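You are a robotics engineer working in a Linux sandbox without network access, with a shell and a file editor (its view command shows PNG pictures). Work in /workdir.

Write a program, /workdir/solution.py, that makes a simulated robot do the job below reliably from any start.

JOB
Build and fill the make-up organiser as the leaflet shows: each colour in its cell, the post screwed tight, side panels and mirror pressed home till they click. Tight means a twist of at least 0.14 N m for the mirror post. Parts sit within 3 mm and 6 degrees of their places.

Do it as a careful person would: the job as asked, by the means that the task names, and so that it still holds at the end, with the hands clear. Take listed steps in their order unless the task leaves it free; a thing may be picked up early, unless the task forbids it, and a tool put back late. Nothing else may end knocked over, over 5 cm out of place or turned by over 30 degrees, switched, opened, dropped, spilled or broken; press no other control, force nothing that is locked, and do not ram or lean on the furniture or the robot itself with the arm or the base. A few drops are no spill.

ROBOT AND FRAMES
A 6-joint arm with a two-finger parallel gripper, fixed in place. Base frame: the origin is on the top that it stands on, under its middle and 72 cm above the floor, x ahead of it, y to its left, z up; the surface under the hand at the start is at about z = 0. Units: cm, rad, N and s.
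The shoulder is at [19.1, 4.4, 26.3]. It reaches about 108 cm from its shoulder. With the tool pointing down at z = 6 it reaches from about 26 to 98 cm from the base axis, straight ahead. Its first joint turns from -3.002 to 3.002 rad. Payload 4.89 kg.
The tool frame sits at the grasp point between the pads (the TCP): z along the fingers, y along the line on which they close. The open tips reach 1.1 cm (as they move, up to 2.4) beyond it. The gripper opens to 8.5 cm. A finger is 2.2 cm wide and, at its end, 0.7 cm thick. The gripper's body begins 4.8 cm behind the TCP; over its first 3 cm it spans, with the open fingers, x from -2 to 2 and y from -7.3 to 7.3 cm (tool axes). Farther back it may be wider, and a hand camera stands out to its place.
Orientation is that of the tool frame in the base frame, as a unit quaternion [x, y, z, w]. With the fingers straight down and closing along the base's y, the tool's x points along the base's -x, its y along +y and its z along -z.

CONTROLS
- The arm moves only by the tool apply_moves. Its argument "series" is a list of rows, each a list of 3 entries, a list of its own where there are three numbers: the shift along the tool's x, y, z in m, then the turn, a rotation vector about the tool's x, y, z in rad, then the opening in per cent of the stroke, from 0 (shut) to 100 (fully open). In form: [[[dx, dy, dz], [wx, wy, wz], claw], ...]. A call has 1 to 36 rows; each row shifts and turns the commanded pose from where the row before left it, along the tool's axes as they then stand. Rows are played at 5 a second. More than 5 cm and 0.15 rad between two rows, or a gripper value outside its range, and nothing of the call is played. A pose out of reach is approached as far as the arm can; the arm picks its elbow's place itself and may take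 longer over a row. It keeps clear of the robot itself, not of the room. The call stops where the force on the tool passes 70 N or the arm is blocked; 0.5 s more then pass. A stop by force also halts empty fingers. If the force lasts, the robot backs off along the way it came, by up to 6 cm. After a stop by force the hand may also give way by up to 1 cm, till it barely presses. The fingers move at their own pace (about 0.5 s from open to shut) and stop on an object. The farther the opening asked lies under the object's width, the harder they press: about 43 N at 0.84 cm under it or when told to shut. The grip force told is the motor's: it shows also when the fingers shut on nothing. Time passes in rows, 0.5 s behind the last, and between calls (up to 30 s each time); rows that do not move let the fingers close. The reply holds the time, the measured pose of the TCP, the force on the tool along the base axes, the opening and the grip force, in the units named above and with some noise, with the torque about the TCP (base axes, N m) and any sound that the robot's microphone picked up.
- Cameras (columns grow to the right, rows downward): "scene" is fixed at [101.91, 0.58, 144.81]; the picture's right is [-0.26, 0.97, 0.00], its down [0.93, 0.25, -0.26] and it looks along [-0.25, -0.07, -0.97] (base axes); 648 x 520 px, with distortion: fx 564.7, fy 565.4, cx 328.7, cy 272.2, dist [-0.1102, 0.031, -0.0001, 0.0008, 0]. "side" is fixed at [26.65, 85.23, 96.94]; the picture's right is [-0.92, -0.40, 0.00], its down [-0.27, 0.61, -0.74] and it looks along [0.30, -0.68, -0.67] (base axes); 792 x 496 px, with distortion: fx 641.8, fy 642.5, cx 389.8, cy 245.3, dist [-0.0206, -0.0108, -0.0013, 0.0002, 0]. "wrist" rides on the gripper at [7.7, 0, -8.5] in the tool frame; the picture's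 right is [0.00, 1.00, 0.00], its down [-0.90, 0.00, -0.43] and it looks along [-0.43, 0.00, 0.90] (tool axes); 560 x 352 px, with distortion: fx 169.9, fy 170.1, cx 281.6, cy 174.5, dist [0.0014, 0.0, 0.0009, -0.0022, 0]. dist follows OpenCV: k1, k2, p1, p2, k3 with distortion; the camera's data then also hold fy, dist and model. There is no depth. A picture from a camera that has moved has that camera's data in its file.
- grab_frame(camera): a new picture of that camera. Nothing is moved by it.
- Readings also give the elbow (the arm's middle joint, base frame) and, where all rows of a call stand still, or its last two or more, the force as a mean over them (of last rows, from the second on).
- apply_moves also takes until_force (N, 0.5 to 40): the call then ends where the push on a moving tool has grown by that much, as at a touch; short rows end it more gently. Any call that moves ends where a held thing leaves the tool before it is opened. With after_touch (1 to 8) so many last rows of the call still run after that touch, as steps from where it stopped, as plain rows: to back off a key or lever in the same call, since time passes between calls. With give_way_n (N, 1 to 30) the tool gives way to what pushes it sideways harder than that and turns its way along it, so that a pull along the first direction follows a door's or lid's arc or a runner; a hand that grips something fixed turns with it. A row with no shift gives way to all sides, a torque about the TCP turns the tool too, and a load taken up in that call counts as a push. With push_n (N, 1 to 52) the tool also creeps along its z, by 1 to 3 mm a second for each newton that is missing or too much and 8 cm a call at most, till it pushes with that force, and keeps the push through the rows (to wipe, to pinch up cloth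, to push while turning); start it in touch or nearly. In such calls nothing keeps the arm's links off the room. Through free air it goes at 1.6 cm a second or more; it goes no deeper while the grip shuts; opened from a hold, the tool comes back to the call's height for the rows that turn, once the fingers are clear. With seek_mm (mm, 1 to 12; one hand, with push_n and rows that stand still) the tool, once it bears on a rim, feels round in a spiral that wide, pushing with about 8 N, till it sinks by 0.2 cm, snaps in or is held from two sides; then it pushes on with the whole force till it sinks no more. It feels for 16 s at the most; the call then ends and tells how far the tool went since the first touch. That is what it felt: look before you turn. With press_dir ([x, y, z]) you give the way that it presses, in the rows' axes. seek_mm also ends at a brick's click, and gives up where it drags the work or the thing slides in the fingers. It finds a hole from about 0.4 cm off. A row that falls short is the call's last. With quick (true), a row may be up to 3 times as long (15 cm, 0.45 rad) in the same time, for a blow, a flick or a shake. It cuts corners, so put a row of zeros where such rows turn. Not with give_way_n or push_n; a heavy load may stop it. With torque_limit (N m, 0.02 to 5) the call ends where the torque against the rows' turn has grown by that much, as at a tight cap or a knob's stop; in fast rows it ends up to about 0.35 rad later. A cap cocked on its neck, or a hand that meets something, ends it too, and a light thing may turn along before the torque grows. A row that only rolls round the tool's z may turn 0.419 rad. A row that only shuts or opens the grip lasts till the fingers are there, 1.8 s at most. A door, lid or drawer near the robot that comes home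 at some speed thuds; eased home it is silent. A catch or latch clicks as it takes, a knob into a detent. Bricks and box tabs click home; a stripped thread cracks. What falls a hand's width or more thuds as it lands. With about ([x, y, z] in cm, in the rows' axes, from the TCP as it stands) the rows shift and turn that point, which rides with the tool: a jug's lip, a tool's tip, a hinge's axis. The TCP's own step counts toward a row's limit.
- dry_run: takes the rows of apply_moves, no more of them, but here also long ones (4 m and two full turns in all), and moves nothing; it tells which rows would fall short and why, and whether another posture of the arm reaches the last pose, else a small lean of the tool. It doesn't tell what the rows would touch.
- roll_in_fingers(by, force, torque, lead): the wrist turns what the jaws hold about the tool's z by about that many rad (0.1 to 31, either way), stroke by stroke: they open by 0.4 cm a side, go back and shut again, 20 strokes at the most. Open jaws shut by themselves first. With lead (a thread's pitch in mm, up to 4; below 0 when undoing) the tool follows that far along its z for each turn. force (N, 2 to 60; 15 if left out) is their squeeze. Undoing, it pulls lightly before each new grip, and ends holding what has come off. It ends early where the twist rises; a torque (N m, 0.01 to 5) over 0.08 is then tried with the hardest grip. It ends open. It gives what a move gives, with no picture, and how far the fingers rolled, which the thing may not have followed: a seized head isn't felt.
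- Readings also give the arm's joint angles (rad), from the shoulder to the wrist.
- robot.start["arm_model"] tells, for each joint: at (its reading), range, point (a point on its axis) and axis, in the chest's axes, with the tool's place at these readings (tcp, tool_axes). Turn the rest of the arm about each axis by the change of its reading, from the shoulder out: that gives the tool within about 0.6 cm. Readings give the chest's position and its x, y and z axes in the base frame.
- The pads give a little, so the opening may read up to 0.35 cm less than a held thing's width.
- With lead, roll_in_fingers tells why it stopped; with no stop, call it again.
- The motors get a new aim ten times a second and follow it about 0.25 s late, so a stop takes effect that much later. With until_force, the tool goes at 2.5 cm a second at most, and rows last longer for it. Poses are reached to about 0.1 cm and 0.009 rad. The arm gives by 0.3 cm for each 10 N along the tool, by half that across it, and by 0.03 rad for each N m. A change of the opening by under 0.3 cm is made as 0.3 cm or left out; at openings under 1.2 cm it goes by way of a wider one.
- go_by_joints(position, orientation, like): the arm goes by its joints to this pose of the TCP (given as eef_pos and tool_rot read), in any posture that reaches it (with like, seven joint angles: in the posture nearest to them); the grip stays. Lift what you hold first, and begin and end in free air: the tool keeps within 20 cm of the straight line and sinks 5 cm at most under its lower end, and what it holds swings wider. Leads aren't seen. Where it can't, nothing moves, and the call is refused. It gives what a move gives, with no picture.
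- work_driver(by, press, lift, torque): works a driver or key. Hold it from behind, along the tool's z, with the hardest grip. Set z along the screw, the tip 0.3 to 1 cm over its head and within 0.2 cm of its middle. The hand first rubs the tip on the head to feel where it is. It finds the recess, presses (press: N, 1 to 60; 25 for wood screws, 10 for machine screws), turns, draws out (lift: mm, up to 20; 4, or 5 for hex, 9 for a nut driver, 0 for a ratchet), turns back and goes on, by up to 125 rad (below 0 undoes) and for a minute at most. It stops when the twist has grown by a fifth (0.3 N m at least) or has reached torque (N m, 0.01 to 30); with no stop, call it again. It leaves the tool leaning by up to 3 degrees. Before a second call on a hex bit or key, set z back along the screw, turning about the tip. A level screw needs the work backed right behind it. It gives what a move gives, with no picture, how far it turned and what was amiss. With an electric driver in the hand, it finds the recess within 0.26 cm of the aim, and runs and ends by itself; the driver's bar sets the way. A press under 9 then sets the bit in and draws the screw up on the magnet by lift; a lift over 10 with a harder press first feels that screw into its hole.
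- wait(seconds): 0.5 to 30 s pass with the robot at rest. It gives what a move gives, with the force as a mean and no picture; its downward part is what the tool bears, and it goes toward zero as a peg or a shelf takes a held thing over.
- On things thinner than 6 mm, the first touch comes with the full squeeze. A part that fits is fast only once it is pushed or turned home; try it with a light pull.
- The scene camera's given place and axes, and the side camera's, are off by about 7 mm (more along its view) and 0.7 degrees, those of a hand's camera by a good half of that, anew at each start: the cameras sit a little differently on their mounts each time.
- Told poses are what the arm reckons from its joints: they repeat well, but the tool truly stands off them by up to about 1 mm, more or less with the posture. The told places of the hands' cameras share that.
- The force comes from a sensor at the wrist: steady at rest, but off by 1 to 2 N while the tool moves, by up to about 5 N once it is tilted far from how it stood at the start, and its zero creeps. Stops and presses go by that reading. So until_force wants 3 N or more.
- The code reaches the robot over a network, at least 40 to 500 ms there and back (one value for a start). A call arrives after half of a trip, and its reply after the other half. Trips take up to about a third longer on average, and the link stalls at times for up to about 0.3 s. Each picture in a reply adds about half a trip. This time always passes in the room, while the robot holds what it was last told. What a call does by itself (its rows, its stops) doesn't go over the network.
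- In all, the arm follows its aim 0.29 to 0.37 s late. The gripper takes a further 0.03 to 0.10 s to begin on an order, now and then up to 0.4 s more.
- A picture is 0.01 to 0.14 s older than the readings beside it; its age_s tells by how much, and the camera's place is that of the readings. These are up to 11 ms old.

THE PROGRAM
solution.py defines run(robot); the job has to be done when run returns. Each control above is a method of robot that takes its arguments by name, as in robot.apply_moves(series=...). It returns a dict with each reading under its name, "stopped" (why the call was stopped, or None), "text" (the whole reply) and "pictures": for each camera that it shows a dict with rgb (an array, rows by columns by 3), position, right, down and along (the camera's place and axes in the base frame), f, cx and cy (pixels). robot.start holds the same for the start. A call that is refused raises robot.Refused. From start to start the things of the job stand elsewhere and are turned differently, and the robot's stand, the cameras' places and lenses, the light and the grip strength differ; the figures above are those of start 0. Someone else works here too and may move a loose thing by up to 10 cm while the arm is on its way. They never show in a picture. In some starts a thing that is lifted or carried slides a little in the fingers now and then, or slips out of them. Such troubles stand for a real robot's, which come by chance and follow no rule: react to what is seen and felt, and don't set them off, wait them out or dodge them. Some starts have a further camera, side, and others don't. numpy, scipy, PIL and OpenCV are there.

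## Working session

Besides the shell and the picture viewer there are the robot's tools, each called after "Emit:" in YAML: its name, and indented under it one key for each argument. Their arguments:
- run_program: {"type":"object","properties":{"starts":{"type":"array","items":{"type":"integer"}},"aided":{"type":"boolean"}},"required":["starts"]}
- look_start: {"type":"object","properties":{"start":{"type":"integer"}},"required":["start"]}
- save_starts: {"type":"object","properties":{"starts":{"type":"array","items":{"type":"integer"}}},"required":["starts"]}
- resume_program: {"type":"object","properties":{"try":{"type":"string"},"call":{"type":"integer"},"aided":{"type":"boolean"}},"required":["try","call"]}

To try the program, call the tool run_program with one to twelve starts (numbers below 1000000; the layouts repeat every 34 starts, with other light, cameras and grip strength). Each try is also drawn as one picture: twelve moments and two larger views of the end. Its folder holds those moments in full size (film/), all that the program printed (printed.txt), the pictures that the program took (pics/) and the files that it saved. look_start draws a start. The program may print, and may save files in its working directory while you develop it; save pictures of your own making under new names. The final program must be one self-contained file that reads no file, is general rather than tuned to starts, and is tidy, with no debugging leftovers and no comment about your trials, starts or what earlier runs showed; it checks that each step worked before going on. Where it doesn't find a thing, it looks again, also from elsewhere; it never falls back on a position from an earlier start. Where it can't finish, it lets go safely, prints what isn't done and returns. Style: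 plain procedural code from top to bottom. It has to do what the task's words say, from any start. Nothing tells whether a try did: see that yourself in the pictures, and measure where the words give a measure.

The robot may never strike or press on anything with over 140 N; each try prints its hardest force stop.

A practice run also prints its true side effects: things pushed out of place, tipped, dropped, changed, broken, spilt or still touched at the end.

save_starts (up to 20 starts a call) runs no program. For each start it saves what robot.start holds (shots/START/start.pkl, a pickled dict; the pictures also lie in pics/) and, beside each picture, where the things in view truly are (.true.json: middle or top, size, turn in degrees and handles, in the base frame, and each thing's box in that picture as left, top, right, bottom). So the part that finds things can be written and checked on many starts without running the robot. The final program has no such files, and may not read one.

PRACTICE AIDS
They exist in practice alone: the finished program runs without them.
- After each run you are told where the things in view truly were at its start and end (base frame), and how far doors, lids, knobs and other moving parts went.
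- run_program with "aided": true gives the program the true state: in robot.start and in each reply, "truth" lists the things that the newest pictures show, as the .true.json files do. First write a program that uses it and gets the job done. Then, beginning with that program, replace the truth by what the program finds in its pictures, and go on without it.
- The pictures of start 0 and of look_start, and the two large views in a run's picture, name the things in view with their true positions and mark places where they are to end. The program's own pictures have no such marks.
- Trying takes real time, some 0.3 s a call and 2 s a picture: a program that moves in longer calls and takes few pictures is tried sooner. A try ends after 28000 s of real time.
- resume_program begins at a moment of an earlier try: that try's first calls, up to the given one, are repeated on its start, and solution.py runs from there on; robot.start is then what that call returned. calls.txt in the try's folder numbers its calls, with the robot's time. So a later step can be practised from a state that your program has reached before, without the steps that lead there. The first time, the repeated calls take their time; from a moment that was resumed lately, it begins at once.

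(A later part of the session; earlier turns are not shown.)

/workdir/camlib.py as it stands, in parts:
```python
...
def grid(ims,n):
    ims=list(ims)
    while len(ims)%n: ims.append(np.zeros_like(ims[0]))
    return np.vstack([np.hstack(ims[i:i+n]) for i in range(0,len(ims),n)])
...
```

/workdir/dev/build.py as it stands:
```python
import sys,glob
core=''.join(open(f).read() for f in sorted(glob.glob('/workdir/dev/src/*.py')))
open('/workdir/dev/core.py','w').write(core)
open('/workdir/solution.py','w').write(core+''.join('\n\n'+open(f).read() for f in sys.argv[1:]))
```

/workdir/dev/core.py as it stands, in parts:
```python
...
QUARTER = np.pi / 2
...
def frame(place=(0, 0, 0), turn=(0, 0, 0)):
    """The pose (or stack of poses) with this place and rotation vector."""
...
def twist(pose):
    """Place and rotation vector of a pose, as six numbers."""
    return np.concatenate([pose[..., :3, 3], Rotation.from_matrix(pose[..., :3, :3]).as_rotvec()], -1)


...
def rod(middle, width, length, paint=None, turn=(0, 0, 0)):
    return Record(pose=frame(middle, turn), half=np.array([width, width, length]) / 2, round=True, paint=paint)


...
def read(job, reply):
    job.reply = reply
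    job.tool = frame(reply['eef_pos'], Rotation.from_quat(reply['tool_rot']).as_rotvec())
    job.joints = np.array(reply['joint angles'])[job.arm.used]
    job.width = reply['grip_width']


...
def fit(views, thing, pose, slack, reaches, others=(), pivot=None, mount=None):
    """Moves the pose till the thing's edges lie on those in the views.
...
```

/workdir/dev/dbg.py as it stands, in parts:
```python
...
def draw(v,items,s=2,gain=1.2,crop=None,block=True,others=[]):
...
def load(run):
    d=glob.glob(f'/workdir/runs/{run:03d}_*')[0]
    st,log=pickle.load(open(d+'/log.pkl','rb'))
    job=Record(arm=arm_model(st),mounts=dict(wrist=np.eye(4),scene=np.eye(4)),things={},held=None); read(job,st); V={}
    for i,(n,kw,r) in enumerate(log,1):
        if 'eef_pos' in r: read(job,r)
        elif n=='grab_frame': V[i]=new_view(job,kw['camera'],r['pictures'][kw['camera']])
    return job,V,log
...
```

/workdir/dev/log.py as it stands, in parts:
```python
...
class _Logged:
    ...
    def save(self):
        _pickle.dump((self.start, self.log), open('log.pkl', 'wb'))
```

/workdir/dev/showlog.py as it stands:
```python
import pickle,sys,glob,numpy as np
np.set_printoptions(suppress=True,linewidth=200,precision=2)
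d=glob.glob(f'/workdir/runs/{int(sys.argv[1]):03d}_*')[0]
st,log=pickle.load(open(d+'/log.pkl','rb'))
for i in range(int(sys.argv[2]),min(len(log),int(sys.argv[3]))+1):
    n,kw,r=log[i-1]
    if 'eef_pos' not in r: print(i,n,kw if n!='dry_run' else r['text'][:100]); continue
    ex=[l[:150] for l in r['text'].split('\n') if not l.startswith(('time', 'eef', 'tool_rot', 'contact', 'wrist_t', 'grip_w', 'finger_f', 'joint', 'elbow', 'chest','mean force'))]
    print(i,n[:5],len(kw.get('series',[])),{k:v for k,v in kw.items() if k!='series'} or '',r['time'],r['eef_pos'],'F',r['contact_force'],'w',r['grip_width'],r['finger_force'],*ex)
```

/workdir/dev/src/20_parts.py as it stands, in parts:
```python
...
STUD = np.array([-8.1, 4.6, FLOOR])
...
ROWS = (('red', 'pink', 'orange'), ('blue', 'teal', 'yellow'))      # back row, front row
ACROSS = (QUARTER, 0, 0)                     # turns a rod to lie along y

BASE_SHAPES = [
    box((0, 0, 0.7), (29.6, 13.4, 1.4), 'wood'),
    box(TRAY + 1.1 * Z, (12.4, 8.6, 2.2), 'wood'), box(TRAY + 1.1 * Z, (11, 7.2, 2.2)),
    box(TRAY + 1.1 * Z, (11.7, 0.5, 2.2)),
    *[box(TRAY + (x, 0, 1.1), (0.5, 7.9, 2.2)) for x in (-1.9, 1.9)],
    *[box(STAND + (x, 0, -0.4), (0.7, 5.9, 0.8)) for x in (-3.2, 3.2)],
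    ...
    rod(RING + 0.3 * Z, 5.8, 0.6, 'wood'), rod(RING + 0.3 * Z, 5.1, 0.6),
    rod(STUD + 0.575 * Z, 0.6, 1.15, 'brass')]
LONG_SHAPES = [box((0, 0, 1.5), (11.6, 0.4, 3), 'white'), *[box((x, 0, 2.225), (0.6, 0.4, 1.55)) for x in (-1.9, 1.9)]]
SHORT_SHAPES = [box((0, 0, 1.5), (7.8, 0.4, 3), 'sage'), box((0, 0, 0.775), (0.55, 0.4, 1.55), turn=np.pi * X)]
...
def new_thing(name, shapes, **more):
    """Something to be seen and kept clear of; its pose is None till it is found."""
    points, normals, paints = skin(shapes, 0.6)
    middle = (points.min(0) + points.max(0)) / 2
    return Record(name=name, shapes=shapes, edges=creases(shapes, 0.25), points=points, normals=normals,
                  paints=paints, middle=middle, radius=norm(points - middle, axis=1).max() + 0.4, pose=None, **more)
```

View /workdir/runs/009_start9/film.png

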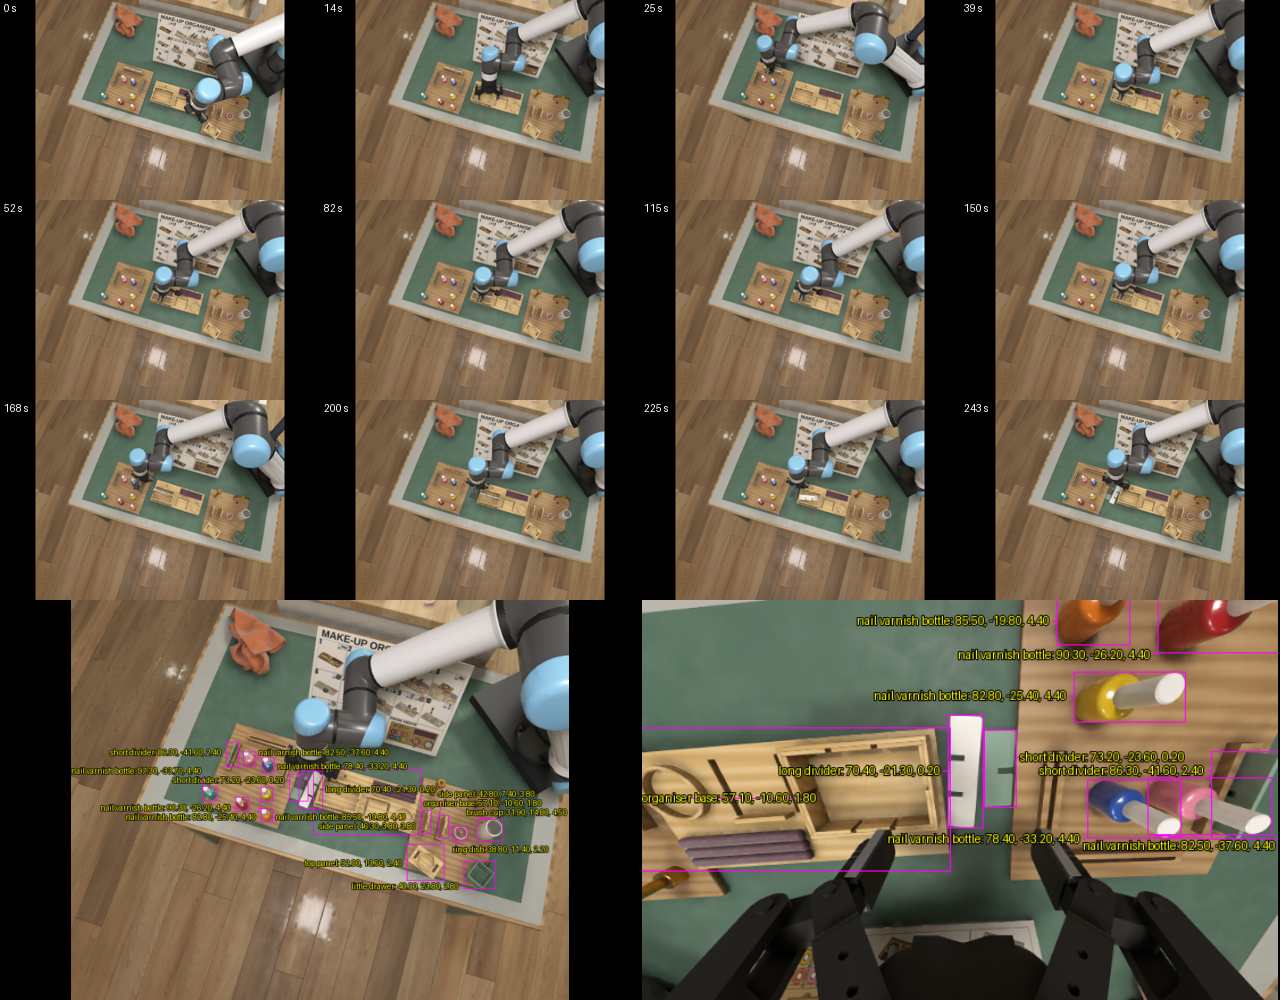

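```bash
cd /workdir/dev; grep -n -A14 "== side" ../runs/008_start9/printed.txt | sed -e 's/ \[["'"'"'].*$//' -e 's/; the commanded.*$//' -e 's/ {.*$//' | cut -c1-170; python showlog.py 8 150 162 | cut -c1-150;  python showlog.py 8 186 198 | cut -c1-150; python showlog.py 9 22 42 | cut -c1-130
```

```text
47:== side1
48-   gap 0.7 j6 -1.03
49-   fit [-0.112 -0.024  0.004 -0.     0.    -0.   ] 0.28
50-   down 135 miss [-0.034 -0.002  0.038  0.001 -0.002 -0.003] F [-0.6, 0.3, 0.6] T [-0.04, -0.08, 0.0] w 1.99 0.0 None []
51-   shut 137 miss [-0.041  0.006  0.038  0.001 -0.002 -0.003] F [-1.0, 0.4, 0.7] T [-0.01, -0.09, -0.02] w 0.61 31.8 None
52-   lift 138 miss [ 0.016 -0.009 -1.992  0.003 -0.001 -0.003] F [-0.6, 0.5, -0.8] T [-0.06, -0.08, 0.0] w 0.61 31.9 None []
53-   inhand [ 0.064 -0.01   0.058 -0.003 -0.015 -0.003] 0.68
54-   gap 0.65 j6 -1.22
55-   base [-0.009  0.024  0.005  0.     0.     0.   ] 0.83
56-   inhand [ 0.047 -0.007  0.096  0.003 -0.016 -0.005] 0.58
57-   over 151 miss [ 0.008 -0.005 -1.081  0.    -0.001  0.003] F [-0.8, -0.3, 0.4] T [0.06, -0.11, 0.0] w 0.61 31.5 None []
58-   in 152 miss [0.005 0.002 0.009 0.001 0.001 0.003] F [-0.6, -0.1, 0.4] T [-0.01, -0.01, 0.02] w 0.61 31.9 stopped in row 8: the force on the tool changed by as much 
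59-   press 153 miss [ 0.254 -0.048  0.649 -0.002  0.009  0.003] F [-13.2, -4.7, 24.9] T [0.05, 0.19, 0.05] w 0.61 31.3 None
60-   rest 154 miss [ 0.254 -0.048  0.649 -0.002  0.009  0.003] F [-13.0, -4.6, 24.8] T [0.04, 0.2, 0.07] w 0.61 31.8 None
61-   open 155 miss [ 0.282 -0.034  0.669 -0.003  0.012  0.003] F [-0.6, -0.1, 0.5] T [0.02, -0.07, 0.02] w 1.41 0.0 None
--
64:== side2
65-   gap 0.7 j6 -0.96
66-   fit [ 0.011 -0.004  0.002 -0.     0.    -0.004] 0.4
67-   down 173 miss [-0.004 -0.01   0.037 -0.001  0.002 -0.   ] F [-0.3, 0.0, 0.0] T [0.0, -0.03, 0.02] w 1.99 0.1 None []
68-   shut 175 miss [-0.004  0.004  0.027  0.005 -0.002 -0.   ] F [-0.7, 0.2, 0.4] T [0.01, -0.02, 0.03] w 0.61 31.3 None
69-   lift 176 miss [ 0.039  0.032 -1.963  0.005 -0.002 -0.   ] F [-0.6, -0.1, -0.4] T [0.04, -0.07, -0.01] w 0.61 31.6 None []
70-   inhand [-0.022 -0.003 -0.006  0.001 -0.    -0.001] 0.69
71-   gap 2.16 j6 -1.18
72-   base [ 0.003  0.025 -0.018  0.    -0.    -0.   ] 0.8
73-   inhand [ 0.082  0.01   0.033 -0.003  0.017 -0.001] 0.62
74-   over 182 miss [-0.015  0.022 -1.104  0.     0.003  0.003] F [-0.3, 0.3, 0.3] T [-0.03, -0.03, 0.03] w 0.61 31.4 None
75-   in 183 miss [0.011 0.014 0.276 0.    0.003 0.003] F [0.0, 0.4, 0.6] T [-0.04, 0.0, 0.03] w 0.61 31.7 None []
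76-   press 184 miss [-0.03  -0.     0.866  0.001  0.001  0.003] F [-7.6, 3.6, 27.8] T [0.09, 0.12, 0.01] w 0.61 31.6 None
77-   rest 185 miss [-0.03  -0.     0.876  0.001  0.001  0.003] F [-7.9, 3.6, 27.9] T [0.07, 0.08, 0.02] w 0.61 31.2 None
78-   open 186 miss [-0.037  0.007  0.887  0.001  0.001  0.003] F [-0.4, 0.2, 0.2] T [-0.01, -0.06, 0.0] w 1.41 0.1 None
150 apply 1  180.0 [61.78, -11.48, 8.12] F [-0.4, -0.1, 0.4] w 0.61 31.4
151 apply 1  180.9 [61.8, -11.46, 8.11] F [-0.8, -0.3, 0.4] w 0.61 31.5
152 apply 8 {'until_force': 4} 183.4 [61.8, -11.45, 7.02] F [-0.6, -0.1, 0.4] w 0.61 31.9 stopped in row 8: the force on the tool changed by as much a
153 apply 3 {'push_n': 40} 184.7 [61.66, -11.66, 6.38] F [-13.2, -4.7, 24.9] w 0.61 31.3
154 apply 3  186.0 [61.66, -11.66, 6.38] F [-13.0, -4.6, 24.8] w 0.61 31.8
155 apply 1  187.5 [61.63, -11.67, 6.36] F [-0.6, -0.1, 0.5] w 1.41 0.0
156 apply 5  189.2 [61.82, -11.43, 12.45] F [-0.4, 0.6, -0.4] w 1.41 0.0
157 apply 1  190.5 [61.82, -11.43, 12.45] F [-0.2, 0.7, -0.5] w 8.53 0.1
158 grab_frame {'camera': 'wrist'}
159 apply 7  192.8 [46.64, 3.54, 12.26] F [-0.8, -0.3, -0.1] w 3.09 0.0
160 grab_frame {'camera': 'wrist'}
161 apply 3  194.3 [43.05, 7.04, 11.25] F [-0.2, -0.4, -0.3] w 3.09 0.2
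162 grab_frame {'camera': 'wrist'}
186 apply 1  222.0 [57.28, -6.9, 6.15] F [-0.4, 0.2, 0.2] w 1.41 0.1
187 apply 5  223.7 [57.23, -6.88, 12.1] F [-0.7, -0.1, -0.7] w 1.41 0.1
188 apply 1  225.0 [57.23, -6.88, 12.1] F [-0.5, 0.0, -0.7] w 8.53 0.1
189 grab_frame {'camera': 'wrist'}
190 apply 16  229.1 [47.75, 11.26, 9.02] F [0.0, -0.3, -0.5] w 8.53 0.0
191 grab_frame {'camera': 'wrist'}
192 apply 3  230.6 [52.26, 13.33, 8.04] F [-1.1, -0.2, -0.2] w 8.53 0.0
193 grab_frame {'camera': 'wrist'}
194 apply 1  231.9 [52.25, 13.32, 8.04] F [-1.1, -0.2, -0.2] w 7.2 0.1
195 apply 3  233.2 [52.38, 13.14, 4.52] F [-0.5, -0.3, 0.1] w 7.2 0.0
196 apply 1  234.1 [52.39, 13.15, 4.54] F [-0.4, -0.4, 0.0] w 7.2 0.0
197 apply 1  235.0 [52.5, 13.19, 5.53] F [-0.2, 0.1, -0.7] w 7.2 0.1
198 apply 1  235.9 [52.5, 13.16, 5.94] F [-0.3, -0.2, -0.5] w 7.2 0.1
22 grab_frame {'camera': 'wrist'}
23 apply 2  33.4 [67.22, -17.84, 7.85] F [-0.1, -0.8, 0.2] w 0.4 28.9
24 apply 12 {'until_force': 4} 36.8 [67.27, -17.83, 5.27] F [-0.6, 0.5, 1.1] w 0.4 29.1 stopped in row 12: the force on the tool c
25 apply 6  38.7 [67.23, -17.81, 9.02] F [0.1, 0.5, -0.4] w 0.4 28.9
26 grab_frame {'camera': 'wrist'}
27 apply 2  40.0 [67.26, -17.93, 7.77] F [-0.5, -0.4, 0.8] w 0.4 28.8
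28 apply 12 {'until_force': 4} 41.5 [67.26, -17.89, 7.31] F [-0.9, 0.7, 1.2] w 0.4 29.2 stopped in row 5: the force on the tool ch
29 apply 2 {'push_n': 10, 'seek_mm': 4} 45.3 [67.23, -17.89, 5.25] F [-0.5, -0.6, 2.7] w 0.4 28.9 the tool went since the first to
30 apply 6  47.2 [67.2, -17.86, 9.01] F [-0.3, 0.4, -0.4] w 0.4 29.4
31 grab_frame {'camera': 'wrist'}
32 apply 2  48.5 [67.11, -17.79, 7.86] F [-0.3, -0.4, 0.6] w 0.4 28.8
33 apply 12 {'until_force': 4} 51.7 [67.15, -17.83, 5.28] F [-0.1, 0.0, 1.2] w 0.4 29.0 stopped in row 12: the force on the tool c
34 apply 6  53.6 [67.14, -17.81, 8.99] F [-0.6, -0.1, -0.3] w 0.4 29.2
35 grab_frame {'camera': 'wrist'}
36 apply 2  54.9 [67.26, -17.76, 7.72] F [-0.5, 0.3, 0.3] w 0.4 28.7
37 apply 12 {'until_force': 4} 58.2 [67.24, -17.76, 5.28] F [-0.9, 0.7, 1.0] w 0.4 29.4 stopped in row 12: the force on the tool c
38 apply 6  60.1 [67.21, -17.7, 8.97] F [-1.0, 0.1, -0.6] w 0.4 29.2
39 grab_frame {'camera': 'wrist'}
40 apply 2  61.5 [67.12, -17.87, 7.81] F [-0.8, -0.4, 0.6] w 0.4 28.7
41 apply 12 {'until_force': 4} 62.9 [67.17, -17.84, 7.32] F [-0.7, -0.3, -0.2] w 0.4 28.9 stopped in row 5: the force on the tool 
42 apply 2 {'push_n': 10, 'seek_mm': 4} 82.2 [67.06, -18.05, 5.17] F [2.9, -1.1, 5.2] w 0.4 29.5 the tool went since the first tou
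```

```bash
cd /workdir/dev; python - <<'E'
s=open('src/20_parts.py').read()
s=s.replace("""    rod(STUD + 0.575 * Z, 0.6, 1.15, 'brass')]
""","""    rod(STUD + 0.575 * Z, 0.6, 1.15, 'brass'),
    *[rod((7, y, 1.85), 1.2, 13.2, 'purple', ALONG) for y in (3.15, 4.3, 5.45)]]
""").replace("""ACROSS = (QUARTER, 0, 0)                     # turns a rod to lie along y
""","""ALONG, ACROSS = QUARTER * Y, QUARTER * X     # turn a rod to lie along x and along y
""")
open('src/20_parts.py','w').write(s)
E
python build.py; cat > t7.py <<'E'
from dbg import *
job,V,log=load(9)
m=frame((0.089,0.231,0.125),(-0.004,-0.007,0.005))
for v in V.values(): v.pose=v.told@m
B=frame((60.089,-13.432,0),2.356*Z); base=new_thing('base',BASE_SHAPES)
K=list(V)[:4]
B,sh=fit([V[k] for k in K],base,B,[1,1,.003,.001,.001,.1],[3,2,2],mount=m); print(sh,twist(B),twist(m))
rolls=new_thing('r',BASE_SHAPES[-3:])
save('/tmp/a.png',grid([draw(V[k],[(rolls,B)],3,crop=560) for k in K],2))
E
python t7.py
```

```text
0.69934565 [ 60.085 -13.435  -0.001   0.     -0.001   2.356] [ 0.079  0.238  0.128 -0.003 -0.006  0.006]
```

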